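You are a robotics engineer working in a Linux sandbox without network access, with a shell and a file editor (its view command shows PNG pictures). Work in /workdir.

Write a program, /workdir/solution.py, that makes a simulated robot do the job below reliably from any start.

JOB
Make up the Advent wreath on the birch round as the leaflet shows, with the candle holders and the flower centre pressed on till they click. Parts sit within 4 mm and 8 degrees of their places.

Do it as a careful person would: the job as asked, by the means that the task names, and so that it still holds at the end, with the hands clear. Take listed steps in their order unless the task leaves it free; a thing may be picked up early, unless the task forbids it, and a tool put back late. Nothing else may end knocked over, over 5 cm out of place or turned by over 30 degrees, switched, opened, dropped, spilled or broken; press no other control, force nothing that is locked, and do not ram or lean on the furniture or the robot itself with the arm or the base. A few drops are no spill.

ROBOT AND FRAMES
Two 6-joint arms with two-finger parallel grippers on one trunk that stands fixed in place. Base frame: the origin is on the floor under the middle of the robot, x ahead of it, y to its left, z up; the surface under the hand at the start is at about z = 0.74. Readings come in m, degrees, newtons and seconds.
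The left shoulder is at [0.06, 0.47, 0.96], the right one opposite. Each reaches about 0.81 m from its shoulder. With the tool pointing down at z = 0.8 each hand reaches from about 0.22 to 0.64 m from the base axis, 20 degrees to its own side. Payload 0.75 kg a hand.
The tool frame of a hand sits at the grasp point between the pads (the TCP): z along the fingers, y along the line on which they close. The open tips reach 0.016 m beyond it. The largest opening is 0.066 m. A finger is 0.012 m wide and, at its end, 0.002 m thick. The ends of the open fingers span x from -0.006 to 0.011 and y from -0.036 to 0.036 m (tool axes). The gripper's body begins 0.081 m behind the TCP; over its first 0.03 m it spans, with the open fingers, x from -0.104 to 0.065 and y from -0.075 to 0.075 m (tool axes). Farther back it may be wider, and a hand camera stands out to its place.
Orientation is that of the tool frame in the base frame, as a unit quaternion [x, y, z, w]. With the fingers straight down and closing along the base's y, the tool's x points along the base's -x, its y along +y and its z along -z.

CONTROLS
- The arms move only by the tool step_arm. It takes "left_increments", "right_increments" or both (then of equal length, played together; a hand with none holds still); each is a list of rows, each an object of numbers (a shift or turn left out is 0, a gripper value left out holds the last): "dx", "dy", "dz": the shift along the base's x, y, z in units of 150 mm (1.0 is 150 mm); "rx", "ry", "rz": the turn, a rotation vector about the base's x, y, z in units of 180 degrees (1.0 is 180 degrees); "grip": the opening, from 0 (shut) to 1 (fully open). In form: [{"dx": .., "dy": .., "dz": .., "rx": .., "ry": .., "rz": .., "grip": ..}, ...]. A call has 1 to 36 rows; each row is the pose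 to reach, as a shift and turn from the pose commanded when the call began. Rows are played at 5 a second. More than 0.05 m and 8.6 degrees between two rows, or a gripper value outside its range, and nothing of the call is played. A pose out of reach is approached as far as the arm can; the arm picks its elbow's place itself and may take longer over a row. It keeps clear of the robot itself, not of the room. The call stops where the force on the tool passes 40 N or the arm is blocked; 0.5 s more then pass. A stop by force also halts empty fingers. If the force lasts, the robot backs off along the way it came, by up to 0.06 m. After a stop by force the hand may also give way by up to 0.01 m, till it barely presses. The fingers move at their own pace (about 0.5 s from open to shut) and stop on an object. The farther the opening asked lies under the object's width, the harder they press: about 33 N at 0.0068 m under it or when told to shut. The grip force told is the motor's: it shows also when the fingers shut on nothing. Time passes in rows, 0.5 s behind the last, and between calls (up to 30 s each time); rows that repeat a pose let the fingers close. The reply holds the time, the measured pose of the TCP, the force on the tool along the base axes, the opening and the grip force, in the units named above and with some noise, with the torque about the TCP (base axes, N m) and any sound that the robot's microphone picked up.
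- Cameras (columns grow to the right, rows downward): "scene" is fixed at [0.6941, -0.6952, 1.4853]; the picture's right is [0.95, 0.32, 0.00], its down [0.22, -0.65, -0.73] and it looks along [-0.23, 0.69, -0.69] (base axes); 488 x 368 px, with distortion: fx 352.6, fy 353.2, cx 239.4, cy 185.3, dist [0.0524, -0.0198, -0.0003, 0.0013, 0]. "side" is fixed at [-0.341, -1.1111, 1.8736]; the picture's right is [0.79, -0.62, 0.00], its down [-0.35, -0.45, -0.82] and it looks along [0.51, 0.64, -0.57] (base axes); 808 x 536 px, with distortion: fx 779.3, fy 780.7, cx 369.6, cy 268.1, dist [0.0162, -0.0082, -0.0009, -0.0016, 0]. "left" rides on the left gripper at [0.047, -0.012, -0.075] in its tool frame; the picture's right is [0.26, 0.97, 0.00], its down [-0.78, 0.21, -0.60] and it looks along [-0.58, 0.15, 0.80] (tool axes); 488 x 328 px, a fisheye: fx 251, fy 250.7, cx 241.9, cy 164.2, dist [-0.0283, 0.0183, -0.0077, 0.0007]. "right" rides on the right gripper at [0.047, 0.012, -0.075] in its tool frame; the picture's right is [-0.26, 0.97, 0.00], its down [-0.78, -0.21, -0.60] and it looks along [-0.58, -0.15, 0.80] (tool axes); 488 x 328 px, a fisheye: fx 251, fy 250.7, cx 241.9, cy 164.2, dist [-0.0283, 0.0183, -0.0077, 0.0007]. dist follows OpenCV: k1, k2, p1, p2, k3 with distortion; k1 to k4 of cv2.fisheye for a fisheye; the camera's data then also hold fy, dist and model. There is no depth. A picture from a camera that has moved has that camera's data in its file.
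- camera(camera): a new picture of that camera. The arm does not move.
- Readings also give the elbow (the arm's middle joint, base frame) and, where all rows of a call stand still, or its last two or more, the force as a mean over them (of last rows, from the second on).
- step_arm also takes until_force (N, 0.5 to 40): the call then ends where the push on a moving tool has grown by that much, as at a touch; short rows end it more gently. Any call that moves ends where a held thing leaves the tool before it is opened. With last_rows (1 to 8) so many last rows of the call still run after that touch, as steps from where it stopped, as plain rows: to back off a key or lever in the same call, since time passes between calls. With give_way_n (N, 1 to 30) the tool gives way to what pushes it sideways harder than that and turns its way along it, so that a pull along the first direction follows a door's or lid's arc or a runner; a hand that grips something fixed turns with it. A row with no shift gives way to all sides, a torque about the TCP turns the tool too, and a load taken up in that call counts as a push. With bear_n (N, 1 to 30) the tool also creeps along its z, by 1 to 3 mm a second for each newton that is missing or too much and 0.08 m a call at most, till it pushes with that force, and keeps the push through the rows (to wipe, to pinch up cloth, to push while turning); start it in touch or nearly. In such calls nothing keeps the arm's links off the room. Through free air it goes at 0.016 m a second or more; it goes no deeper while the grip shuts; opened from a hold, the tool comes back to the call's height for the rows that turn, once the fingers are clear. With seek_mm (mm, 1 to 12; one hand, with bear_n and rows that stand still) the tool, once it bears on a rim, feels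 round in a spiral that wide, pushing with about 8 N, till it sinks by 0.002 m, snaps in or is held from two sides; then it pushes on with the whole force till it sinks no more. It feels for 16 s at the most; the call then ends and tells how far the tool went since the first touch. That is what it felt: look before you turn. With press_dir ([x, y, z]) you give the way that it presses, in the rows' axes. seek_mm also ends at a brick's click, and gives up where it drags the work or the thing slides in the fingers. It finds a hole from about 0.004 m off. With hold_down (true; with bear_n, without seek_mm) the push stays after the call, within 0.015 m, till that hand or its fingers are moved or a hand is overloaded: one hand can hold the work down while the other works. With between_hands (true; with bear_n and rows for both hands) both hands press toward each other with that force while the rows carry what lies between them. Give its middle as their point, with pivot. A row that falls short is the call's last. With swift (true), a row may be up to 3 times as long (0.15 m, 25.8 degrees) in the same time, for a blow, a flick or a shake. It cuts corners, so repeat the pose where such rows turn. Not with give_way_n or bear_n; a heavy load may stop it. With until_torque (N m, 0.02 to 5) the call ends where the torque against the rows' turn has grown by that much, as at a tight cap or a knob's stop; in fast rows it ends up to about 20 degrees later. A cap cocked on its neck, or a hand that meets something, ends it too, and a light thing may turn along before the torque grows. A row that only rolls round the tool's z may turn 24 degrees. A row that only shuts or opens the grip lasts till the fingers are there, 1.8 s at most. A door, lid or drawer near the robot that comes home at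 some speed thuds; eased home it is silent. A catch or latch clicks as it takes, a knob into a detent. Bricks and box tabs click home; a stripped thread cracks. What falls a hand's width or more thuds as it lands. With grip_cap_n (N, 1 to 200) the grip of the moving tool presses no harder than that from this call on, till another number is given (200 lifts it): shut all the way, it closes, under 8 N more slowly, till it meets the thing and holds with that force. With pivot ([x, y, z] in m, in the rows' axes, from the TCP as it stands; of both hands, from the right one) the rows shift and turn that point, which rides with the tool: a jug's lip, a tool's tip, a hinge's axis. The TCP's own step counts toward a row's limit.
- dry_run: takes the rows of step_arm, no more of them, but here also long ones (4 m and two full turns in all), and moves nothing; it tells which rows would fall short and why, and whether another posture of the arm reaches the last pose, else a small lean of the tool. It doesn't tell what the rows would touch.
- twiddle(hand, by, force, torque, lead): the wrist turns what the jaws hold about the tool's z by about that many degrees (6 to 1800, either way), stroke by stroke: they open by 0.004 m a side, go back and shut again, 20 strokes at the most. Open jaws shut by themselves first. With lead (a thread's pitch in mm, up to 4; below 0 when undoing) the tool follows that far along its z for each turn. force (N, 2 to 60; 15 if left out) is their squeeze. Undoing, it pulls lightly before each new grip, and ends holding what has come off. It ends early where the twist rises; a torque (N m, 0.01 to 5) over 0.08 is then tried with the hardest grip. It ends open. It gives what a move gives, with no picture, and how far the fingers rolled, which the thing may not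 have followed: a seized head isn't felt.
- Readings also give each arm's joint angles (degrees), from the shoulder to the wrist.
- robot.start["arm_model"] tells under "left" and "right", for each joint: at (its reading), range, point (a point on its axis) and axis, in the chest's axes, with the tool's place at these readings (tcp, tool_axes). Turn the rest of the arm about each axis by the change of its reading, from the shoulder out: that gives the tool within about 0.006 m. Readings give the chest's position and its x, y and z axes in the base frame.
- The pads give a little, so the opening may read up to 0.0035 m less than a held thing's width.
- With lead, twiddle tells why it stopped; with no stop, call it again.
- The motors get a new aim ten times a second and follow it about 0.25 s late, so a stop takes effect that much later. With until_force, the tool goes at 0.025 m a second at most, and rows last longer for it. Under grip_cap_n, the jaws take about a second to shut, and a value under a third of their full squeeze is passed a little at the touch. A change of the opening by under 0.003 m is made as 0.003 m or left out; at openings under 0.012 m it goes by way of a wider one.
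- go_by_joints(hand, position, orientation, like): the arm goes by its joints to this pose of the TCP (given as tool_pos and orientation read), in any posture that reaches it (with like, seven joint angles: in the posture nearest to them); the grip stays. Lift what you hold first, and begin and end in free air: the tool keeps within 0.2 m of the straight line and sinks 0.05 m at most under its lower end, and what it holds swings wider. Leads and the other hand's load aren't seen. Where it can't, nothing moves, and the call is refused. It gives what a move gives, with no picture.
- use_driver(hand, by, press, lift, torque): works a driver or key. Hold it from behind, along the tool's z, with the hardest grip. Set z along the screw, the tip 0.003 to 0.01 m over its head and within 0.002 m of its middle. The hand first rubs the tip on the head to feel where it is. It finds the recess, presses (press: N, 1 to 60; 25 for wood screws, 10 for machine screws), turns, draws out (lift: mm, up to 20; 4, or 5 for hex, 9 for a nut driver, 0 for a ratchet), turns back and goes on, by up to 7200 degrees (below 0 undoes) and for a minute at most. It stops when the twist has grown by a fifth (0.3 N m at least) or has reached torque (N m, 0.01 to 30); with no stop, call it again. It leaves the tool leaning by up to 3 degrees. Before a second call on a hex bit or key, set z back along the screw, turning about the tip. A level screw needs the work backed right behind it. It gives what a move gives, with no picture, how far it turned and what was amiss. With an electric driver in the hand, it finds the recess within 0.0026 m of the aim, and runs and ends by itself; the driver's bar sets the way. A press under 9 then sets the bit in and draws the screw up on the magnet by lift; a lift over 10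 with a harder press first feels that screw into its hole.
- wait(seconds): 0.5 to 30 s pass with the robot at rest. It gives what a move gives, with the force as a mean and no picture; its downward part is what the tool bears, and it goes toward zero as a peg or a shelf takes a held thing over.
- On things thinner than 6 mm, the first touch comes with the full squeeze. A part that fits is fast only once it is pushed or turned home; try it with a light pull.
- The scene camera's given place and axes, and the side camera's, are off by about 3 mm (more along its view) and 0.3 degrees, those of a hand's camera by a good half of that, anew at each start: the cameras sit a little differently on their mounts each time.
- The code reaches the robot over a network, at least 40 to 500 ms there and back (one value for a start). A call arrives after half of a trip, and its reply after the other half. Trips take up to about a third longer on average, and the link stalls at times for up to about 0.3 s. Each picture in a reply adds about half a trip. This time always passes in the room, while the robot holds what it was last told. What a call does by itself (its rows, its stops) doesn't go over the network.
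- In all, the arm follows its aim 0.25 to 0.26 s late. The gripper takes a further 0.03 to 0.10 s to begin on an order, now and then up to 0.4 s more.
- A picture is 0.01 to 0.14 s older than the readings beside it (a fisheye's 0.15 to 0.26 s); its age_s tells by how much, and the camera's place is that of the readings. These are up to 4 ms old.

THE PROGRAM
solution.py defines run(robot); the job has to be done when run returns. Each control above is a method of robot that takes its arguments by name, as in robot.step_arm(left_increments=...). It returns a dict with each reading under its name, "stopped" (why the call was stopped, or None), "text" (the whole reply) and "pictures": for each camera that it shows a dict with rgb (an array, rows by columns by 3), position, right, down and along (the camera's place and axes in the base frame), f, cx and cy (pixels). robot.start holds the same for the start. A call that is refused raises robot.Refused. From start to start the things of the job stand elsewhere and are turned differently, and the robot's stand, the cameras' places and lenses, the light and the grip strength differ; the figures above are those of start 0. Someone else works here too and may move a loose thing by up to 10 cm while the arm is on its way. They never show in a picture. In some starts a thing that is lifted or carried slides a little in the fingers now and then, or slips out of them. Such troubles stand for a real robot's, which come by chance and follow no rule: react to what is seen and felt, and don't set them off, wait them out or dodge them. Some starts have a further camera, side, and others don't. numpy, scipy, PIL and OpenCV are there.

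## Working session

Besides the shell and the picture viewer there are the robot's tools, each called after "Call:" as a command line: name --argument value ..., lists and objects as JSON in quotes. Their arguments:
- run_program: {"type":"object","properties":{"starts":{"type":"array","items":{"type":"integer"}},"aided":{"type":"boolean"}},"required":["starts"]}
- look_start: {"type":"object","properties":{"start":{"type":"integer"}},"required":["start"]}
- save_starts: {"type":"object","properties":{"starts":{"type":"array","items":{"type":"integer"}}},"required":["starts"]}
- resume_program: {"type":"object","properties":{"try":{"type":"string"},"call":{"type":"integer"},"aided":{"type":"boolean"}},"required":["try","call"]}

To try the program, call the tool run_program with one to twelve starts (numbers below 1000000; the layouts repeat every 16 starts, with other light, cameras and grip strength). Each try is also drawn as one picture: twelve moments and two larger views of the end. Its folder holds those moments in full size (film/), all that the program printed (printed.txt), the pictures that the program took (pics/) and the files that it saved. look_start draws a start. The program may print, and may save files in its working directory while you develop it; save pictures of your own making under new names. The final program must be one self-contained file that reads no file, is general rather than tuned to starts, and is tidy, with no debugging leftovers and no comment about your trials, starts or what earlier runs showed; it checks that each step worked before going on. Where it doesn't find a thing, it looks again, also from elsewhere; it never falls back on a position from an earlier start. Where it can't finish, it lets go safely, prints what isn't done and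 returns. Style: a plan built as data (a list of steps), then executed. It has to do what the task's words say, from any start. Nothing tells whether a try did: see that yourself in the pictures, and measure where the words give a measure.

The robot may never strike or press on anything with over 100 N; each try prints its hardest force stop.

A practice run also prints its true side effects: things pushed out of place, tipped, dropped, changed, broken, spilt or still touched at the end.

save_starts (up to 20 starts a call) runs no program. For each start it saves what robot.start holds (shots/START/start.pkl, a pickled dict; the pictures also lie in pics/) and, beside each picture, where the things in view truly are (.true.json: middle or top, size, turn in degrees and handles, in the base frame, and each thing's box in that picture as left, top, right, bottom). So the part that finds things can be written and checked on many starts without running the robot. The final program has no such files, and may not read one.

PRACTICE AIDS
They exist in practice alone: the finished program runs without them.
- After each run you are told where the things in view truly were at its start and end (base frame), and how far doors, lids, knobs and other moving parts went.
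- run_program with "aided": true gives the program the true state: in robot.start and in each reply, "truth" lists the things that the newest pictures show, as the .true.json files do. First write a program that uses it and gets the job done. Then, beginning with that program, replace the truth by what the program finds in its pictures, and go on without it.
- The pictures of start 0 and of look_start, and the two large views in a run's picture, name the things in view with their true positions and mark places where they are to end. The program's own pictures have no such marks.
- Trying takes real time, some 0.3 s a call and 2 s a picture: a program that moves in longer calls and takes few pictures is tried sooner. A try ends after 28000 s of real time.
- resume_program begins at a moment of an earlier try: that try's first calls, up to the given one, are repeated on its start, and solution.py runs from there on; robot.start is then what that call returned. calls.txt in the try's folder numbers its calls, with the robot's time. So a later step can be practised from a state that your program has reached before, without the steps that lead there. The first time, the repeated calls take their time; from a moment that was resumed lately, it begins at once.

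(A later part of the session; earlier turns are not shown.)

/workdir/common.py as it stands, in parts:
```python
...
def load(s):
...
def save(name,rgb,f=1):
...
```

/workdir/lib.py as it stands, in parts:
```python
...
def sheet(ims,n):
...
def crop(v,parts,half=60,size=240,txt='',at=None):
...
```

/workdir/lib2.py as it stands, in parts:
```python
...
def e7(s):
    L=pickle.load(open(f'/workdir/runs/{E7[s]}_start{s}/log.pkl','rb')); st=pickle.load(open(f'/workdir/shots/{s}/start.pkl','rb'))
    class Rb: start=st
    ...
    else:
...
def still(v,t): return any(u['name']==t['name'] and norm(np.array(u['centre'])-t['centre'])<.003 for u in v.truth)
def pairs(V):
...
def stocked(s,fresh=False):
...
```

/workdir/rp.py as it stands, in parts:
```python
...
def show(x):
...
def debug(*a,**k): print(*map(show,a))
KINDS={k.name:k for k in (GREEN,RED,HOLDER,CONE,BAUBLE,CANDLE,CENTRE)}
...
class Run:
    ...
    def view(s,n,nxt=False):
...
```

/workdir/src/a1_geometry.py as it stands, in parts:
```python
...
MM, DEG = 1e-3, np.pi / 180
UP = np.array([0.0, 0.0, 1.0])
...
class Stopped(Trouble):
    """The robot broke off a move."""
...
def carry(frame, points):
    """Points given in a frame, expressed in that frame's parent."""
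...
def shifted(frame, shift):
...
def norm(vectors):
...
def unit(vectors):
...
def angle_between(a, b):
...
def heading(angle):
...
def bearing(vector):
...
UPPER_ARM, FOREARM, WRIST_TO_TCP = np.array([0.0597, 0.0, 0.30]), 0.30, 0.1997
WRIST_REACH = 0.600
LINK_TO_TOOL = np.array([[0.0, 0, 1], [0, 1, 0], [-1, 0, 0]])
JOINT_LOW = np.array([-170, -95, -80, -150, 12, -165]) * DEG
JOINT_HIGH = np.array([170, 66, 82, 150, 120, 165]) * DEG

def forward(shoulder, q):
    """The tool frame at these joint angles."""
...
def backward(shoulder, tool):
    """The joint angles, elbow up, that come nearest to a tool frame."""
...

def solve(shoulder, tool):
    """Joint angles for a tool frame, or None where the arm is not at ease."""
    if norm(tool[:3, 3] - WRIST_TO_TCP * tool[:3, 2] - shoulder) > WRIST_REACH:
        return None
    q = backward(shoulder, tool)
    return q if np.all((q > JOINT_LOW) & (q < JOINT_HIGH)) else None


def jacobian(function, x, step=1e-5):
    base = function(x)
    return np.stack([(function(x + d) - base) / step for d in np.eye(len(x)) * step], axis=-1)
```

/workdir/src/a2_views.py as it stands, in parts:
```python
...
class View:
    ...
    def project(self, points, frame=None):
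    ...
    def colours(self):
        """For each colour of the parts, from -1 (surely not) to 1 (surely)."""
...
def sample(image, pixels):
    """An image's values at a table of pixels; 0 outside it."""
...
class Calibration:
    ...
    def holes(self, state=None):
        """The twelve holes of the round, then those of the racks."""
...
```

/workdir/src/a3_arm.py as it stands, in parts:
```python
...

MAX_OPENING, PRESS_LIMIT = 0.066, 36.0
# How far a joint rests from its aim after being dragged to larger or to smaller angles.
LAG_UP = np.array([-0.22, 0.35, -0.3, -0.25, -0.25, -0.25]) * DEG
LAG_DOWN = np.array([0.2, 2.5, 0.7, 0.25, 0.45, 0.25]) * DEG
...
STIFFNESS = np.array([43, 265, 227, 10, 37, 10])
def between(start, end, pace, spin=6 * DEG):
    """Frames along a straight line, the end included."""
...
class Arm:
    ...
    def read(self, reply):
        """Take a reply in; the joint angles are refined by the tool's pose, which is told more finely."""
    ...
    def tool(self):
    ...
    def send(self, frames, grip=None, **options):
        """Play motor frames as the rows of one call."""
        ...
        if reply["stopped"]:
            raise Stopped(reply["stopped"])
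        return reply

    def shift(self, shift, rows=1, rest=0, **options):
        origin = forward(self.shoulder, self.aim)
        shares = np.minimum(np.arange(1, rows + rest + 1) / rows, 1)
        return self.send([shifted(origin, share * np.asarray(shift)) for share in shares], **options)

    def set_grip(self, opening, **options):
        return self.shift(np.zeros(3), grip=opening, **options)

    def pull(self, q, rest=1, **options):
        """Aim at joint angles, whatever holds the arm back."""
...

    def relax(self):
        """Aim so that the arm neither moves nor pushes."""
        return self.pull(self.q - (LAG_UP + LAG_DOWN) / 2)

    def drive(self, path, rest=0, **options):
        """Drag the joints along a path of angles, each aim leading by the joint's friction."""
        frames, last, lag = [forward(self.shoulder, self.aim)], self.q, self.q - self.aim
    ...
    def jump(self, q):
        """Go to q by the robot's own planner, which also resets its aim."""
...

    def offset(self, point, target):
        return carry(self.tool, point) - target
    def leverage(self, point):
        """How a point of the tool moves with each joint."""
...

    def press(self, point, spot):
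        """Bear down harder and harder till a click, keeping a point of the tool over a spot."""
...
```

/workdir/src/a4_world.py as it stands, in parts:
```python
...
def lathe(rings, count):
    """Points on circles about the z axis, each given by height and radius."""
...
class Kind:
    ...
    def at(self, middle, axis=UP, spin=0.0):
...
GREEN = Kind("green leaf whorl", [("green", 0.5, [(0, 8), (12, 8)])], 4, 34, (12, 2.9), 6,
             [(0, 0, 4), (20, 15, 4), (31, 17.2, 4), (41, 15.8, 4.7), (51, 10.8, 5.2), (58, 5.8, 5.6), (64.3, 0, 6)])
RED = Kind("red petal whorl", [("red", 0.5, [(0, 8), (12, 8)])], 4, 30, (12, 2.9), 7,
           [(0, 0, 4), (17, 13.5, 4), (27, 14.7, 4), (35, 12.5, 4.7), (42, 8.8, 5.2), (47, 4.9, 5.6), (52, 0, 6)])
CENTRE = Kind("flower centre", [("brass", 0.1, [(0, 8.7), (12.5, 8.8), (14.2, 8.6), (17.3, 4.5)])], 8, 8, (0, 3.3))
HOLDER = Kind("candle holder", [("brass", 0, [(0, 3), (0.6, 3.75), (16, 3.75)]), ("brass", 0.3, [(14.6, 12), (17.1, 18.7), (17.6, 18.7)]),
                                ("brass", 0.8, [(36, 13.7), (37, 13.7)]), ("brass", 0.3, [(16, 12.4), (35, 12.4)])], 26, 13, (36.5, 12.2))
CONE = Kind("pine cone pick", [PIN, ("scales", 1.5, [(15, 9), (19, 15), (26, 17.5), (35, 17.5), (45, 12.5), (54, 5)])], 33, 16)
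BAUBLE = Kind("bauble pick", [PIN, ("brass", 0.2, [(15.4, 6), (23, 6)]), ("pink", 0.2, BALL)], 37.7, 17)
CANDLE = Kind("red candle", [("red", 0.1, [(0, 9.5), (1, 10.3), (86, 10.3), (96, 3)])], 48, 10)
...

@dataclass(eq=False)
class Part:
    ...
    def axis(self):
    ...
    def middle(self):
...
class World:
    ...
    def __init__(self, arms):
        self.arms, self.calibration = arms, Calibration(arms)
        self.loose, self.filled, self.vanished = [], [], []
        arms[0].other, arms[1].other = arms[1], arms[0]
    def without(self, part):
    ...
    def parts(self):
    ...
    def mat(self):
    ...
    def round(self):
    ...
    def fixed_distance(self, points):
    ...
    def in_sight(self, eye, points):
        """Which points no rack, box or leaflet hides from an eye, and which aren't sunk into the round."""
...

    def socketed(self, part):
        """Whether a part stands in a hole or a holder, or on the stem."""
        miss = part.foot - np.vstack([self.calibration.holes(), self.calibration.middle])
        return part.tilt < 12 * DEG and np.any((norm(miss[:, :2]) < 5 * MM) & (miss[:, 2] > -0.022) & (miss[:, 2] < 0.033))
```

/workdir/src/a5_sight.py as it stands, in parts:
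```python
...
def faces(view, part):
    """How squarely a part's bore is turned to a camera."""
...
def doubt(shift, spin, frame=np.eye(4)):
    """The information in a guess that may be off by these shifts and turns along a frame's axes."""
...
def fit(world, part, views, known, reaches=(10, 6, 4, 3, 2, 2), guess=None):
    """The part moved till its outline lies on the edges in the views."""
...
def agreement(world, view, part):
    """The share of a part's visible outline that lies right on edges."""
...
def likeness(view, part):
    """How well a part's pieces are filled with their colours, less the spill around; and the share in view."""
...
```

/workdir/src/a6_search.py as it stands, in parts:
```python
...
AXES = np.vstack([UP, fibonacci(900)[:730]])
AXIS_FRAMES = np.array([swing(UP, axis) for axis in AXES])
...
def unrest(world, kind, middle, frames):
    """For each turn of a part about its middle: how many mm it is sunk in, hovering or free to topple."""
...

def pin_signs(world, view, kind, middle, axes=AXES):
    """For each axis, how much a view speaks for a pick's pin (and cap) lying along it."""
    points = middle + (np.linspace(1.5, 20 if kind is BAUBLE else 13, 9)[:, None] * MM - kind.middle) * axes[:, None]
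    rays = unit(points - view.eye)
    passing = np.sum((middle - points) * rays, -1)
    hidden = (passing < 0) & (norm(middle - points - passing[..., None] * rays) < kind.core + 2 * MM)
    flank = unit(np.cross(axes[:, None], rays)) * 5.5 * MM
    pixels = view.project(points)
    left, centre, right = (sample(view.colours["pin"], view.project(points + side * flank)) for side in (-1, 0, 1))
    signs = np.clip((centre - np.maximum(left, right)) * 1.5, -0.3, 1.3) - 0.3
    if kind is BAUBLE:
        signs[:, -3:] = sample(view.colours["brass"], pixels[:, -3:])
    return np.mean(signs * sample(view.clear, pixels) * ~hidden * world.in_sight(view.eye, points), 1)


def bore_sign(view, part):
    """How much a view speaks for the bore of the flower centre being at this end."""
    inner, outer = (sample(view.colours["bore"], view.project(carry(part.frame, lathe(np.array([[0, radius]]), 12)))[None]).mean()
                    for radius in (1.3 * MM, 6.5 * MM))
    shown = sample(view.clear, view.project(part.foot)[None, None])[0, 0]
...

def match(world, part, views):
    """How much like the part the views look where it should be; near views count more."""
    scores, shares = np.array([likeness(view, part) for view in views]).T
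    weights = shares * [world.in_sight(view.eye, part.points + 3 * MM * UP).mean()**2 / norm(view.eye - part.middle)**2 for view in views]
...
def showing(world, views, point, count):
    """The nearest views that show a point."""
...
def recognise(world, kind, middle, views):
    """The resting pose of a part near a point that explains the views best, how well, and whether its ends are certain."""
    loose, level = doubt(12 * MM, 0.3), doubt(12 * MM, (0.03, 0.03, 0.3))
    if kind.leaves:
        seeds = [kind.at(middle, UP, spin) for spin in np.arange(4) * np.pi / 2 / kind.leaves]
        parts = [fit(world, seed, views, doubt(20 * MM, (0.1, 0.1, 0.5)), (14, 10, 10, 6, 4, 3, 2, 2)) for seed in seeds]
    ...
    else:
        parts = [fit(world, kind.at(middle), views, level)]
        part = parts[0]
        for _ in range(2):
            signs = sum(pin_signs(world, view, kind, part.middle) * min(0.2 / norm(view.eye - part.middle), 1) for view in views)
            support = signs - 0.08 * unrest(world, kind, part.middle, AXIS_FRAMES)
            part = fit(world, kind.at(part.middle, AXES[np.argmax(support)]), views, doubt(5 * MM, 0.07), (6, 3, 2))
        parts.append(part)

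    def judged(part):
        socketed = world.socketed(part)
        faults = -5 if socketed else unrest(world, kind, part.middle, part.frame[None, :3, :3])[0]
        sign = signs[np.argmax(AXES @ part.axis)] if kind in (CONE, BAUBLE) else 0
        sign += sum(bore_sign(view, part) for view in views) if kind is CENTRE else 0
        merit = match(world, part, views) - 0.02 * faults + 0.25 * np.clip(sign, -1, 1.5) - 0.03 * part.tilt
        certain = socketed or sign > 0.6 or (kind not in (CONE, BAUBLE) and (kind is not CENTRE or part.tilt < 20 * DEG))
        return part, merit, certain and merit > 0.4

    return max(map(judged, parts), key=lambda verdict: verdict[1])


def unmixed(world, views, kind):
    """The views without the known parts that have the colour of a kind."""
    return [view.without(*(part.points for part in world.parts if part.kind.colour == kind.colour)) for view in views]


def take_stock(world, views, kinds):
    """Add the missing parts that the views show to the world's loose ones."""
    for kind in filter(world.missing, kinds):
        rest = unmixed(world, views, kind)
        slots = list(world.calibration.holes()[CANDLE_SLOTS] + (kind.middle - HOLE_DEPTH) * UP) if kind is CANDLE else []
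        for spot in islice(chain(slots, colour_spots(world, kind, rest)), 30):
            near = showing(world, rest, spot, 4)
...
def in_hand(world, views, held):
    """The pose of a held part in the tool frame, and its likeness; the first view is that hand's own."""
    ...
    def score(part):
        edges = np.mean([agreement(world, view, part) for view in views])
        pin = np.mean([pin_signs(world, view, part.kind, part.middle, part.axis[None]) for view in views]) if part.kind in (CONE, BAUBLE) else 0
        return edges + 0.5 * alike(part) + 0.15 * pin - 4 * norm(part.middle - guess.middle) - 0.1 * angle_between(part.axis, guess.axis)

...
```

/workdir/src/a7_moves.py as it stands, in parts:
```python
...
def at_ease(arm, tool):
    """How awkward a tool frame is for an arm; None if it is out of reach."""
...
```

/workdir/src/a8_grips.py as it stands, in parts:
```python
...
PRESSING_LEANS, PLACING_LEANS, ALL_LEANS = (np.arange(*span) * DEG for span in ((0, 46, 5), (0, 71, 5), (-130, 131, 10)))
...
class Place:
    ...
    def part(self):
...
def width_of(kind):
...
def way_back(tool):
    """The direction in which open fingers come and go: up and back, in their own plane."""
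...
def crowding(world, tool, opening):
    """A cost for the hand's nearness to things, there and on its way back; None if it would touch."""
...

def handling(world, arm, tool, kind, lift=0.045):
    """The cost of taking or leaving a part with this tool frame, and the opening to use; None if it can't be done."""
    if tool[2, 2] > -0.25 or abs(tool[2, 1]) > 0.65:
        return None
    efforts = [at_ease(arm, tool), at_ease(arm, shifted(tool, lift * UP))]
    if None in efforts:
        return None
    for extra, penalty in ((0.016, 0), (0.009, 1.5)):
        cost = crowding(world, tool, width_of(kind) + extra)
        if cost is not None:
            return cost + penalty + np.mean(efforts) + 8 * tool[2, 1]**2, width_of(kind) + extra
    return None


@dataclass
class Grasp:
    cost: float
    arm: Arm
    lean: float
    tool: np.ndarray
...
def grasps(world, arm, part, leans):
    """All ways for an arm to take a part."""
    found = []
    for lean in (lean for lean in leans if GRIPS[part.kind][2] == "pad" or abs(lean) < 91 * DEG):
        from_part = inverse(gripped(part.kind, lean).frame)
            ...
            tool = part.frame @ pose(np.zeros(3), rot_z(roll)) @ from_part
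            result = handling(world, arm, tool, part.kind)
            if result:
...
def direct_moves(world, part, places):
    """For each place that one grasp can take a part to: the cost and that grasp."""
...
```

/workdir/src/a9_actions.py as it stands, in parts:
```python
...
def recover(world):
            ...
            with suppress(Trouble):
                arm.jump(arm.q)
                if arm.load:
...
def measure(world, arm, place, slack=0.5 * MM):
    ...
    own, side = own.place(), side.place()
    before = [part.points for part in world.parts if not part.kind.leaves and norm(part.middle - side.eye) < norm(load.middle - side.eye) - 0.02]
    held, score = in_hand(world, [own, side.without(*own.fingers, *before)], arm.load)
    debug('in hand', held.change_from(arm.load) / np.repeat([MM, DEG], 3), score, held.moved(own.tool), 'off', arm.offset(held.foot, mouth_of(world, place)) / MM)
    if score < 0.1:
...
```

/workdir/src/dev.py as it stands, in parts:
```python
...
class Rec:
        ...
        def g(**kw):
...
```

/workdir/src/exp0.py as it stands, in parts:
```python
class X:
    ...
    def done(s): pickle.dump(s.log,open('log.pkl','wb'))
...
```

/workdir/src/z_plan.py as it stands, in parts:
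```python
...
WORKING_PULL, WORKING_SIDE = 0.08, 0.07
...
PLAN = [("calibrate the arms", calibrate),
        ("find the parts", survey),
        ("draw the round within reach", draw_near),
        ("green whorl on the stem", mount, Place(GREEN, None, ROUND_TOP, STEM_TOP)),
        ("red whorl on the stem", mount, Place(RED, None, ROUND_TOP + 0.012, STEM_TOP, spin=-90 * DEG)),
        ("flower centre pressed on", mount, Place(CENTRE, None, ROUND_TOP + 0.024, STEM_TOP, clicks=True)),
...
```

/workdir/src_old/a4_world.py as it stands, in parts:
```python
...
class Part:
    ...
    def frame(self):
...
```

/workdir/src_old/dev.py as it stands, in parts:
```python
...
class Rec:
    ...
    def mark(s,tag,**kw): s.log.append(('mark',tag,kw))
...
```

```bash
cd /workdir && cat > ed.py <<'E'
import glob
def path(f): return '/workdir/'+f if '.' in f else glob.glob(f'/workdir/src/{f}*.py')[0]
def sub(f,a,b,c=1):
    f=path(f); s=open(f).read(); assert a in s,(f,a); open(f,'w').write(s.replace(a,b,c))
def cut(f,a,b,new=''):
    f=path(f); s=open(f).read(); i=s.index(a); j=s.index(b,i+1) if b else len(s); open(f,'w').write(s[:i]+new+s[j:])
E
rm -rf src_016 && cp -r src src_016 && PYTHONPATH=. python /tmp/p1.py && sed -i 's/likeness(view, /likeness(world, view, /g' src/a6_search.py src/a9_actions.py && cat > /tmp/p2.py <<'E'
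from ed import *
cut('a6','    def judged(part):','def take_stock','''    def judged(part):
        socketed = world.socketed(part)
        faults = -15 if socketed else unrest(world, kind, part.middle, part.frame[None, :3, :3])[0]
        signs = np.sort([end_sign(world, view, part) for view in views])
        merit = match(world, part, views) - 0.02 * faults + 0.25 * np.clip(signs.sum(), -1, 1.5) - 0.03 * part.tilt
        plain = socketed or (part.tilt < 20 * DEG if kind is CENTRE else kind not in (CONE, BAUBLE))
        return part, merit, merit > 0.45 and (plain or signs[-1] > 0.8 or signs[-2] > 0.2)

    return max(map(judged, parts), key=lambda verdict: verdict[1])


def unmixed(world, views, kind):
    """The views without the known parts that have the colour of a kind."""
    return [view.without(*(part.points for part in world.parts if part.kind.colour == kind.colour)) for view in views]


def unhidden(world, view, point):
    """A view without the known parts that stand before a point."""
    return view.without(*(part.points for part in world.parts
                          if not part.kind.leaves and norm(part.middle - view.eye) < norm(point - view.eye) - 0.02))


''')
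cut('a6','def bore_sign','def match','''def end_sign(world, view, part):
    """How much a view speaks for a pick's pin, or the bore of the flower centre, being at this end."""
    if part.kind in (CONE, BAUBLE):
        return pin_signs(world, view, part.kind, part.middle, part.axis[None])[0]
    if part.kind is not CENTRE:
        return 0
    inner, outer = (sample(view.colours["bore"], view.project(carry(part.frame, lathe(np.array([[0, radius]]), 12)))[None]).mean()
                    for radius in (1.3 * MM, 6.5 * MM))
    shown = sample(view.clear, view.project(part.foot)[None, None])[0, 0]
    return np.clip(inner - outer - 0.7, -1, 1) * np.clip(3 * faces(view, part) - 0.6, 0, 1) * shown


''')
sub('a6','''    loose, level = doubt(12 * MM, 0.3), doubt(12 * MM, (0.03, 0.03, 0.3))
''','''    loose, level = doubt(12 * MM, 0.3), doubt(12 * MM, (0.03, 0.03, 0.3))
    views = [unhidden(world, view, middle) for view in views]
''')
sub('a6','''        pin = np.mean([pin_signs(world, view, part.kind, part.middle, part.axis[None]) for view in views]) if part.kind in (CONE, BAUBLE) else 0
''','''        pin = np.mean([end_sign(world, view, part) for view in views])
''')
cut('a9','    before = [part.points for part in world.parts if not','    debug(\'in hand\'','''    held, score = in_hand(world, [own, unhidden(world, side.without(*own.fingers), load.middle)], arm.load)
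''')
E
PYTHONPATH=. python /tmp/p2.py && cat > t70.py <<'E'
"""true vs false merits"""
from lib2 import *
import time
for s in map(int,sys.argv[1].split(',')):
    W,V=stocked(s); S=[v for v in V if v.mark and v.mark[0] in('survey','close')]; out=[]; t0=time.process_time()
    # close pairs
    res={}
    for t,vs in pairs(V):
        k=KINDS[t['name']]; c=[p for p in W.loose if p.kind is k]; p=min(c,key=lambda p:norm(p.middle-t['centre']))
        if norm(p.middle-t['centre'])>.03: continue
        O=W.without(p); q,m,ce=recognise(O,k,p.middle,unmixed(O,vs,k)); res.setdefault(k.name[:6],[]).append('%.1f%s%s'%(m,'' if ce else '?','' if abs(q.tilt/DEG-t['tilt'])<10 else '[t%.0f>%.0f]'%(t['tilt'],q.tilt/DEG)))
        if k is HOLDER or k is BAUBLE: res.setdefault('asC',[]).append('%.1f'%recognise(O,CENTRE,p.middle if k is HOLDER else p.foot+.019*p.axis,unmixed(O,vs,CENTRE))[1])
        if k is RED: res.setdefault('asCandle',[]).append('%.1f'%recognise(O,CANDLE,p.middle+.006*UP,unmixed(O,vs,CANDLE))[1])
    print(s,*['%s:%s'%(k,' '.join(v)) for k,v in res.items()],flush=True)
E
(python t70.py 0,1,2,3,4,5,6,7 > /tmp/o1 2>&1 & python t70.py 8,9,10,11,12,13,14,15 > /tmp/o2 2>&1; wait); cat /tmp/o1 /tmp/o2
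```

```text
0 red ca:1.0 green :0.8 red pe:0.9 asCandle:0.1 candle:0.8 0.9 asC:0.0 0.1 -1.1 -0.5 -1.1 bauble:1.1 1.0? 1.1 pine c:0.7? 0.9
1 red ca:1.0 green :0.9 red pe:1.0 asCandle:0.1 pine c:0.8 1.0[t77>104] 0.7? 0.8? candle:0.8 1.2 asC:0.2 -0.9 0.7 -0.9 -1.2 bauble:1.0? 1.1 1.0
2 red ca:1.0 green :0.9 red pe:1.0 asCandle:0.1 pine c:0.9 0.9 0.6?[t0>10] candle:0.9 1.1 asC:0.2 -1.0 0.7 -0.5 bauble:1.0? 1.0?
3 red ca:0.9 green :0.9 red pe:0.9 asCandle:0.2 pine c:0.6 0.8? 0.8? 0.9?[t43>30] candle:0.9 0.6 asC:0.1 -1.2 0.2 -1.2 -1.2 bauble:1.1 1.1 1.1
4 red ca:0.9 green :1.0 red pe:0.9 asCandle:0.1 bauble:1.1 1.0? 1.1 0.8?[t49>1] asC:-1.1 0.7 -1.0 -1.1 -0.5 candle:1.1 pine c:0.8? 0.9 0.9?
5 red ca:0.9 green :0.9 red pe:0.9 asCandle:0.2 candle:0.9 1.1 asC:0.1 -1.0 -1.1 0.7 -1.0 bauble:1.1 1.1 1.0? pine c:0.8[t39>111] 0.9[t99>112] 0.7?
6 red ca:0.9 green :0.8 red pe:1.0 asCandle:0.1 pine c:0.9 1.0 candle:0.9 1.2 asC:0.1 0.7 -1.2 -1.1 bauble:1.1 1.1
7 red ca:0.9 green :0.9 red pe:0.9 asCandle:0.2 candle:0.9 1.1 asC:0.1 -1.1 0.6 -1.1 pine c:0.9? 0.7?[t40>110] 1.0? 0.8? bauble:1.1 1.1
8 red ca:0.9 green :0.9 red pe:1.0 asCandle:0.1 pine c:0.9? 0.9? candle:0.9 0.8 asC:0.1 -0.6 -0.6 0.3 -1.1 -1.1 bauble:1.1 1.0 1.0? 1.0
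9 red ca:0.9 green :0.9 red pe:1.0 asCandle:0.1 pine c:0.9 0.7? 0.7?[t39>64] candle:0.9 1.1 asC:0.2 0.8 -1.2 -1.0 -1.2 bauble:1.1 1.1 1.1
10 red ca:1.0 green :0.9 red pe:1.0 asCandle:0.1 candle:0.9 1.2 asC:0.3 -1.1 -0.9 0.7 -1.1 pine c:1.0 0.2?[t120>109] bauble:1.0? 1.1 1.1
11 red ca:0.9 green :0.9 red pe:0.9 asCandle:0.1 pine c:0.7 0.9 0.7? 0.6? candle:0.9 1.2 asC:0.2 -0.8 -0.9 0.7 -1.1 -1.0 bauble:1.1 1.0? 1.1 1.0
12 red ca:0.9 green :0.9 red pe:1.0 asCandle:0.1 pine c:0.8? 0.9 0.7?[t0>11] 0.8 bauble:1.1 1.1 0.9? 1.0? asC:-0.7 0.3 -1.0 0.6 -1.0 -0.9 candle:0.8 1.1
13 red ca:0.9 green :0.9 red pe:0.9 asCandle:0.2 pine c:0.9? 0.9 candle:0.9 0.9 asC:0.1 -1.2 0.5 -1.2 -1.2 -1.2 bauble:1.1 1.1 1.1 1.1
14 red ca:0.9 green :0.9 red pe:1.0 asCandle:0.2 candle:0.9 0.8 asC:0.1 -1.1 0.2 -0.9 -1.1 -0.9 bauble:1.1 1.0? 1.1 1.1 pine c:1.0 0.9? 0.8?
15 red ca:0.9 green :0.9 red pe:0.9 asCandle:0.1 pine c:0.8? 0.7?[t39>101] 0.6? 0.8 candle:0.8 0.8 asC:0.2 -0.9 0.1 -0.9 -1.2 bauble:1.0? 1.1 1.0?
```

```bash
cd /workdir && cat > /tmp/p3.py <<'E'
from ed import *
cut('a4','    def socketed',None,'''    def socketed(self, part):
        """Whether a part stands on the stem, if it is one for that, or else in a hole or a holder."""
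        miss = part.foot - (self.calibration.middle[None] if part.kind in (GREEN, RED, CENTRE) else self.calibration.holes())
        highest = 0.033 if part.kind in (RED, CENTRE) else 0.008 if part.kind in (GREEN, CANDLE) else -0.005
        return part.tilt < 12 * DEG and np.any((norm(miss[:, :2]) < 5 * MM) & (miss[:, 2] > -0.022) & (miss[:, 2] < highest))
''')
E
PYTHONPATH=. python /tmp/p3.py; cat > t71.py <<'E'
from lib2 import *
ims=[]
for s in (1,5,7,9,15,3,10,4):
    W,V=stocked(s)
    for t,vs in pairs(V):
        k=KINDS[t['name']]
        if k not in (CONE,BAUBLE) or t['tilt']<10: continue
        c=[p for p in W.loose if p.kind is k]; p=min(c,key=lambda p:norm(p.middle-t['centre']))
        O=W.without(p); q,m,ce=recognise(O,k,p.middle,unmixed(O,vs,k))
        if abs(q.tilt/DEG-t['tilt'])<10: continue
        print(s,t['centre'],t['tilt'],t['yaw'],show(q),'%.2f'%m,ce,['%.2f'%end_sign(O,v,q) for v in vs],'survey',show(p))
        for v in vs: v.n=s; ims.append(crop(v,[q,p],75,260,txt='%d t%d'%(s,t['tilt'])))
save('a',sheet(ims,6))
E
python t71.py
```

```text
1 [0.381, 0.31, 0.758] 77 40.0 <pine cone pick foot [374.4 346.3 768.3] tilt 104 az -82> 1.01 True ['0.69', '0.95'] survey <pine cone pick foot [395.  287.8 751.4] tilt 78 az 122>
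5 [0.528, 0.307, 0.77] 39 74.0 <pine cone pick foot [509.2 335.2 786. ] tilt 111 az -64> 0.80 True ['0.85', '-0.02'] survey <pine cone pick foot [525.4 327.8 747.2] tilt 38 az -93>
5 [0.575, 0.469, 0.767] 99 -43.0 <pine cone pick foot [555.  456.7 773.6] tilt 112 az 51> 0.88 True ['1.00', '0.90'] survey <pine cone pick foot [555.3 453.8 769.1] tilt 101 az 54>
7 [0.472, 0.306, 0.77] 40 1.0 <pine cone pick foot [445.1 283.5 785.9] tilt 110 az 31> 0.70 False ['0.34', '-0.25'] survey <pine cone pick foot [473.4 317.6 747.6] tilt 34 az -95>
9 [0.716, 0.438, 0.763] 39 -86.0 <pine cone pick foot [719.5 472.3 751.6] tilt 64 az -102> 0.68 False ['0.16', '0.00'] survey <pine cone pick foot [725.6 459.8 741.1] tilt 39 az -128>
15 [0.449, 0.306, 0.77] 39 -110.0 <pine cone pick foot [446.5 340.7 779.5] tilt 101 az -77> 0.67 False ['0.56', '-0.25'] survey <pine cone pick foot [455.  312.8 741. ] tilt 2 az -126>
3 [0.59, 0.375, 0.769] 43 -152.0 <pine cone pick foot [596.3 370.1 746.5] tilt 30 az 114> 0.92 False ['0.00', '0.75'] survey <pine cone pick foot [594.  366.8 747.3] tilt 35 az 103>
10 [0.652, 0.6, 0.76] 120 116.0 <pine cone pick foot [680.4 597.9 771.4] tilt 109 az -176> 0.24 False ['0.00', '0.62'] survey <pine cone pick foot [680.8 598.9 770.8] tilt 111 az -170>
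4 [0.583, 0.52, 0.767] 49 148.0 <bauble pick foot [580.6 529.  737.6] tilt 1 az 59> 0.76 False ['0.00', '-0.33'] survey <bauble pick foot [584.5 510.  742.5] tilt 34 az 96>
```

View /workdir/v/a.png

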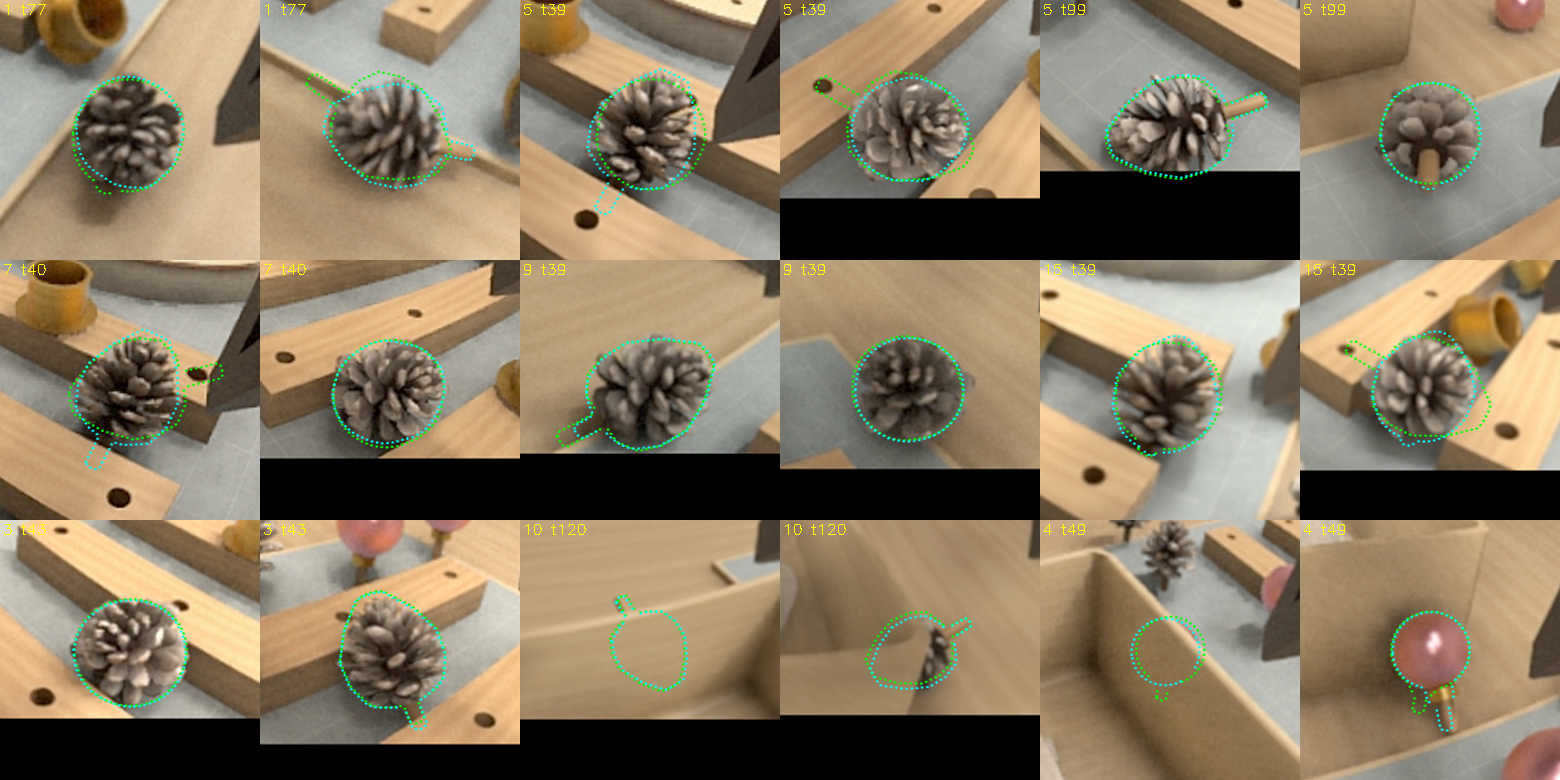

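```bash
cd /workdir && cat > /tmp/p4.py <<'E'
from ed import *
cut('a6','def pin_signs','def end_sign','''def pin_signs(world, view, kind, middle, axes=AXES):
    """For each axis, how much a view speaks for a pick's pin (and cap) lying along it and ending where it should."""
    heights = np.r_[-7, -4.5, np.linspace(1.5, 20 if kind is BAUBLE else 13, 9)] * MM
    points = middle + (heights[:, None] - kind.middle) * axes[:, None]
    rays = unit(points - view.eye)
    passing = np.sum((middle - points) * rays, -1)
    hidden = (passing < 0) & (norm(middle - points - passing[..., None] * rays) < kind.core + 2 * MM)
    flank = unit(np.cross(axes[:, None], rays)) * 5.5 * MM
    pixels = view.project(points)
    left, centre, right = (sample(view.colours["pin"], view.project(points + side * flank)) for side in (-1, 0, 1))
    signs = np.clip((centre - np.maximum(left, right)) * 1.5, -0.3, 1.3) - 0.3
    if kind is BAUBLE:
        signs[:, -3:] = sample(view.colours["brass"], pixels[:, -3:])
    signs = signs * sample(view.clear, pixels) * ~hidden * world.in_sight(view.eye, points)
    overrun = np.maximum(signs[:, :2].min(1), 0) * (np.abs(np.sum(axes * rays[:, 0], 1)) < 0.8)
    return signs[:, 2:].mean(1) - overrun


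''')
cut('a6','''        parts = [fit(world, kind.at(middle), views, level)]
        part = parts[0]''','def unmixed','''        parts = [fit(world, kind.at(middle), views, level)]
        middle = fit(world, parts[0], views, loose, (4, 3)).middle
        support = sum(pin_signs(world, view, kind, middle) * min(0.2 / norm(view.eye - middle), 1) for view in views)
        support -= 0.08 * unrest(world, kind, middle, AXIS_FRAMES)
        for _ in range(4):
            axis = AXES[np.argmax(support)]
            support[AXES @ axis > np.cos(28 * DEG)] = -np.inf
            parts.append(fit(world, kind.at(middle, axis), views, doubt(5 * MM, 0.09), (6, 3, 2)))

    def judged(part):
        socketed = world.socketed(part)
        faults = -15 if socketed else unrest(world, kind, part.middle, part.frame[None, :3, :3])[0]
        signs = np.sort([end_sign(world, view, part) for view in views])
        merit = match(world, part, views) - 0.02 * faults + 0.2 * np.clip(signs.sum(), -1, 2) - 0.03 * part.tilt
        plain = socketed or (part.tilt < 20 * DEG if kind is CENTRE else kind not in (CONE, BAUBLE))
        return merit, part, plain or signs[-1] > 0.7 or signs[-2] > 0.25

    verdicts = sorted(map(judged, parts), key=lambda verdict: -verdict[0])
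    merit, part, shown = verdicts[0]
    rival = max([other for other, turned, _ in verdicts if angle_between(turned.axis, part.axis) > 20 * DEG] + [0.35])
    return part, merit, shown and merit > rival + 0.15


''')
sub('a6','''    scores, shares = np.array([likeness(world, view, part) for view in views]).T
''','''    scores, shares = np.array([likeness(world, view, part) for view in views]).T
    scores = 0.7 * scores + [0.8 * agreement(world, view, part) - 0.25 for view in views]
''')
E
PYTHONPATH=. python /tmp/p4.py; cat > t70.py <<'E'
"""true vs false merits"""
from lib2 import *
import time
for s in map(int,sys.argv[1].split(',')):
    W,V=stocked(s); S=[v for v in V if v.mark and v.mark[0] in('survey','close')]; out=[]; t0=time.process_time()
    res={}
    for t,vs in pairs(V):
        k=KINDS[t['name']]; c=[p for p in W.loose if p.kind is k]; p=min(c,key=lambda p:norm(p.middle-t['centre']))
        if norm(p.middle-t['centre'])>.03: continue
        O=W.without(p); txt=''
        for views in (vs,showing(O,[v for v in S if still(v,t) or v in vs],p.middle,4)):
            q,m,ce=recognise(O,k,p.middle,unmixed(O,views,k)); txt+='%.1f%s%s/'%(m,'' if ce else '?','' if abs(q.tilt/DEG-t['tilt'])<10 else '[t%.0f>%.0f]'%(t['tilt'],q.tilt/DEG))
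            if ce or len(views)<2: break
        res.setdefault(k.name[:6],[]).append(txt[:-1])
        if k is HOLDER: res.setdefault('asC',[]).append('%.1f'%recognise(O,CENTRE,p.middle,unmixed(O,vs,CENTRE))[1])
    print(s,*['%s:%s'%(k,' '.join(v)) for k,v in res.items() if k[:3] not in('red','gre')],'t%.0f'%(time.process_time()-t0),flush=True)
E
(python t70.py 0,1,2,3,4,5,6,7 > /tmp/o1 2>&1 & python t70.py 8,9,10,11,12,13,14,15 > /tmp/o2 2>&1; wait); cat /tmp/o1 /tmp/o2
```

```text
0 candle:0.9 0.9 asC:-0.2 -0.1 bauble:1.1 1.0?/1.0? 1.1 pine c:0.8?/1.1 1.0?/1.1 t10
1 pine c:1.0 1.0?/1.1 0.8?/0.8? 0.8?/1.2 candle:0.9 1.2 asC:-0.0 0.0 bauble:1.0?/1.2 1.1 1.0 t10
2 pine c:0.9 1.0 0.7?[t0>10]/0.8? candle:0.9 1.2 asC:-0.0 0.2 bauble:0.9?/1.0 0.9?/0.9? t9
3 pine c:1.1 1.0?/1.0? 0.9?/1.1 1.0?[t43>27]/1.0[t43>31] candle:0.9 0.6 asC:-0.1 -0.0 bauble:1.0 1.1 1.0 t9
4 bauble:1.0?/1.1 0.9?/1.0? 1.1 1.0?[t49>15]/1.0?[t49>14] candle:1.2 asC:0.1 pine c:0.9?/1.0 1.0 1.0?/1.1? t11
5 candle:1.0 1.2 asC:-0.1 0.0 bauble:1.0 0.9 1.1?/1.0? pine c:0.9?/1.0 1.0 0.8?/0.9 t10
6 pine c:1.0?/1.0? 1.1?/1.1 candle:1.0 1.2 asC:-0.2 -0.0 bauble:1.1 1.1 t8
7 candle:1.0 1.3 asC:-0.1 0.1 pine c:1.0?/1.1 1.0?/1.0 1.1?/1.1 0.9?/0.9? bauble:1.2 1.2 t10
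8 pine c:1.0?/1.1 1.0?/1.1 candle:0.9 0.8 asC:-0.1 0.1 bauble:1.1 0.9?/1.0 0.9?/1.2 1.0 t12
9 pine c:1.1?/1.1 0.8?/1.1 0.9?/1.0? candle:1.0 1.2 asC:-0.0 0.1 bauble:1.1 1.1 1.1 t10
10 candle:1.0 1.3 asC:-0.1 0.2 pine c:1.1 0.2?[t120>105]/0.7[t120>104] bauble:1.1?/1.3 1.1 1.1 t8
11 pine c:0.7?[t99>110]/1.1 0.9 0.7?/0.8? 0.7?/0.7? candle:0.9 1.2 asC:-0.0 0.2 bauble:1.1 1.1?/1.3 1.1 1.1 t11
12 pine c:1.0?/1.0? 1.0 0.8?[t0>11]/0.9? 0.9 bauble:1.1 1.0 1.0?/1.1 1.1?/1.1 candle:0.9 1.2 asC:0.1 0.1 t12
13 pine c:1.0?/1.2 1.0?/1.1 candle:1.0 0.9 asC:-0.1 0.2 bauble:1.2 1.1 1.1 1.1 t9
14 candle:1.0 0.9 asC:-0.1 -0.1 bauble:1.1 0.9?/1.0 1.1 1.1 pine c:1.0 1.1?/1.3 1.0?/0.9? t10
15 pine c:0.9?/1.0? 0.8?/0.8? 0.7?/0.8? 0.9?/1.1 candle:0.8 0.8 asC:-0.0 -0.1 bauble:0.9?/1.1 1.1?/1.2 0.9?/1.1 t14
```

```bash
cd /workdir
cat > /tmp/p5.py <<'E'
from ed import *
cut('a1','def solve','def jacobian','''def solve(shoulder, tool):
    """Joint angles for a tool frame, or None where the arm is not at ease or too near the trunk."""
    wrist = tool[:3, 3] - WRIST_TO_TCP * tool[:3, 2]
    if norm(wrist - shoulder) > WRIST_REACH or wrist[0] < np.interp(wrist[2], (1.0, 1.03), (0.22, 0.15)):
        return None
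    q = backward(shoulder, tool)
    return q if np.all((q > JOINT_LOW) & (q < JOINT_HIGH)) else None


''')
sub('a1','JOINT_LOW = np.array([-170, -95, -80, -150, 12, -165])','JOINT_LOW = np.array([-170, -95, -80, -150, 12, -160])')
sub('a1','JOINT_HIGH = np.array([170, 66, 82, 150, 120, 165])','JOINT_HIGH = np.array([170, 66, 82, 150, 120, 160])')
sub('a3','''            raise Stopped(reply["stopped"])
        return reply
''','''            raise Stopped(reply["stopped"])
        if "out of reach" in reply["text"]:
            self.hold()
''')
sub('a3','''    def offset(self, point, target):''','''    def hold(self):
        """Reset the aim to where the arm stands."""
        self.jump(self.q - (LAG_UP + LAG_DOWN) / 2)

    def offset(self, point, target):''')
sub('a3','        return self.send([shifted(origin','        self.send([shifted(origin')
sub('a3','        return self.shift(np.zeros(3)','        self.shift(np.zeros(3)')
cut('a3','    def pull(','    def drive','''    def relax(self):
        """Aim so that the arm neither moves nor pushes."""
        frames = between(forward(self.shoulder, self.aim), forward(self.shoulder, self.q - (LAG_UP + LAG_DOWN) / 2), 0.006, 2 * DEG)[-30:]
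        self.send(frames + frames[-1:])

''')
sub('a9','arm.jump(arm.q)','arm.hold()')
cut('a3','    def press(',None,'''    def press(self, point, spot, inward):
        """Bear down harder and harder till a click, keeping a point of the tool over a spot; wiggle at the end."""
        drawn = np.zeros(3)
        with suppress(Stopped):
            for _ in range(25):
                if self.clicked or -PRESS_LIMIT > -self.force[2]:
                    break
                moving = self.leverage(point)
                give = moving @ (moving[2] / STIFFNESS)
                before, drawn = drawn, drawn - 0.7 * self.offset(point, spot) * [1, 1, 0]
                drawn *= min(1, 3 * MM / max(norm(drawn), MM))
                self.shift(drawn - before - 2.5 * give * [inward, inward, 1], rows=2, rest=1)
                debug('  press', self.offset(point, spot) / MM, self.force, (self.q - self.aim) / DEG)
            outward = heading(bearing(spot - self.shoulder))
            for way in (outward, np.cross(UP, outward)):
                if not self.clicked:
                    origin = forward(self.shoulder, self.aim)
                    self.send([shifted(origin, size * MM * way) for size in (2, 4, 4, 2, 0, -2, -4, -4, -2, 0)])
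                    debug('  press wiggle', self.offset(point, spot) / MM, self.force, (self.q - self.aim) / DEG)
''')
sub('a3','-PRESS_LIMIT > -self.force[2]','self.force[2] > PRESS_LIMIT')
sub('a3','0.066, 36.0','0.066, 31.0')
sub('a4','self.loose, self.filled, self.vanished = [], [], []','self.loose, self.filled, self.vanished, self.tried = [], [], [], []')
cut('a8','def handling','@dataclass','''def handling(world, arm, tool, kind, lift=0.045):
    """The cost of taking or leaving a part with this tool frame, and the opening to use; None if it can't be done.

    Frames near those that were tried before cost more.
    """
    if tool[2, 2] > -0.25 or abs(tool[2, 1]) > 0.65:
        return None
    efforts = [at_ease(arm, shifted(tool, shift)) for shift in (0 * UP, lift * UP, 0.04 * way_back(tool))]
    if None in efforts:
        return None
    stale = sum(3 * np.exp(-(norm((tool - old)[:3, 3]) / 0.02)**2 - np.sum((tool - old)[:3, :3]**2) / 0.3) for old in world.tried)
    for extra, penalty in ((0.016, 0), (0.009, 1.5)):
        cost = crowding(world, tool, width_of(kind) + extra)
        if cost is not None:
            return cost + penalty + stale + np.mean(efforts) + 8 * tool[2, 1]**2, width_of(kind) + extra
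    return None


''')
sub('a8','''    """All ways for an arm to take a part."""
    found = []
''','''    """All ways for an arm to take a part. Where it seems sunk into the ground, the hand errs by as much."""
    found, sunk = [], 0 if world.socketed(part) else np.clip(-world.fixed_distance(part.points).min(), -2 * MM, 5 * MM)
''')
sub('a8','result = handling(world, arm, tool, part.kind)','result = handling(world, arm, shifted(tool, sunk * UP), part.kind)')
E
PYTHONPATH=. python /tmp/p5.py; cat > t72.py <<'E'
"""plan all layouts offline"""
from lib2 import *
import time
for s in map(int,sys.argv[1].split(',')):
    W,V=stocked(s); C=W.calibration; C.spot[:2]=carry(W.mat,[-WORKING_PULL,np.clip(WORKING_SIDE-C.mat[1],-.028,.028),0])[:2]; out=[]; t0=time.process_time()
    for name,act,*places in PLAN:
        if act is not mount: continue
        places=list(places); txt=[]
        while places:
            parts=[p for p in W.loose if p.kind is places[0].kind]
            if not parts: txt.append('none'); W.filled.append(places.pop(0)); continue
            moves={p:direct_moves(W,p,places) for p in parts}; opt=[(r,moves[p][pl][0],p,pl) for p in moves for r,pl in enumerate(places) if pl in moves[p]]
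            if opt:
                r,c,p,pl=min(opt,key=lambda o:o[:2]); g=moves[p][pl][1]; txt.append('%s%s%.0f:%.0f'%('' if pl.hole is None else pl.hole,g.arm.side[0],g.lean/DEG,c)+('(t%.0f)'%(p.tilt/DEG) if c>6 else ''))
            else:
                p,pl=parts[0],places[0]; G=[g for a in W.arms for g in grasps(W,a,p,ALL_LEANS)]; txt.append('TURN(%s t%.0f %s)'%((p.middle[:2]/MM).round(),p.tilt/DEG,'%d..%d'%(min(g.lean for g in G)/DEG,max(g.lean for g in G)/DEG) if G else 'NOGRIP'))
            W.loose.remove(p); W.filled.append(pl); places.remove(pl)
        out.append(' '.join(txt))
    print(s,' | '.join(out),'t%.0f'%(time.process_time()-t0),flush=True)
E
(python t67.py 0,1,2,3,4,5,6,7 > /tmp/o1 2>&1 & python t67.py 8,9,10,11,12,13,14,15 > /tmp/o2 2>&1; wait); cat /tmp/o1 /tmp/o2 | cut -c1-200
```

```text
0 | [0, 0, 0, 0, 0, 0, 0] | tilt pine cone pick [525. 340. 779.] t0 got 67
1 | [0, 0, 0, 0, 0, 0, 0]
2 | [0, 0, 0, 1, 0, 0, 0] | MISS bauble pick [520. 415. 775.] t0
3 | [0, 0, 0, 0, 0, 0, 0] | tilt pine cone pick [590. 375. 769.] t43 got 29
4 | [0, 0, 0, 0, 0, 1, 0] | tilt bauble pick [583. 520. 767.] t49 got 35 | MISS candle holder [378. 227. 758.] t0
5 | [0, 0, 0, 1, 0, 0, 0] | MISS bauble pick [651. 447. 775.] t0
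6 | [0, 0, 0, 1, 0, 0, 0] | MISS bauble pick [406. 422. 775.] t0
7 | [0, 0, 0, 0, 0, 0, 0]
8 | [0, 0, 0, 0, 0, 0, 0]
9 | [0, 0, 0, 0, 0, 0, 0]
10 | [0, 0, 0, 0, 0, 0, 0]
11 | [0, 0, 0, 0, 0, 0, 0]
12 | [0, 0, 0, 0, 0, 0, 0]
13 | [0, 0, 0, 0, 0, 0, 0]
14 | [0, 0, 0, 0, 0, 0, 0]
15 | [0, 0, 0, 0, 0, 0, 0] | MISS red candle [ 455. -110.  800.] t0 | MISS red candle [ 525. -110.  800.] t0 | MISS red candle [ 595. -110.  800.] t0 | MISS red candle [ 665. -110.  800.] t0 | MISS gr
```

```bash
cd /workdir && (python t72.py 0,1,2,3,4,5,6,7 > /tmp/o1 2>&1 & python t72.py 8,9,10,11,12,13,14,15 > /tmp/o2 2>&1; wait); cat /tmp/o1 /tmp/o2
```

```text
Still running in the background as job /tmp/bash_jobs.1000/557fcc0f2e8f (pid 7145).
```

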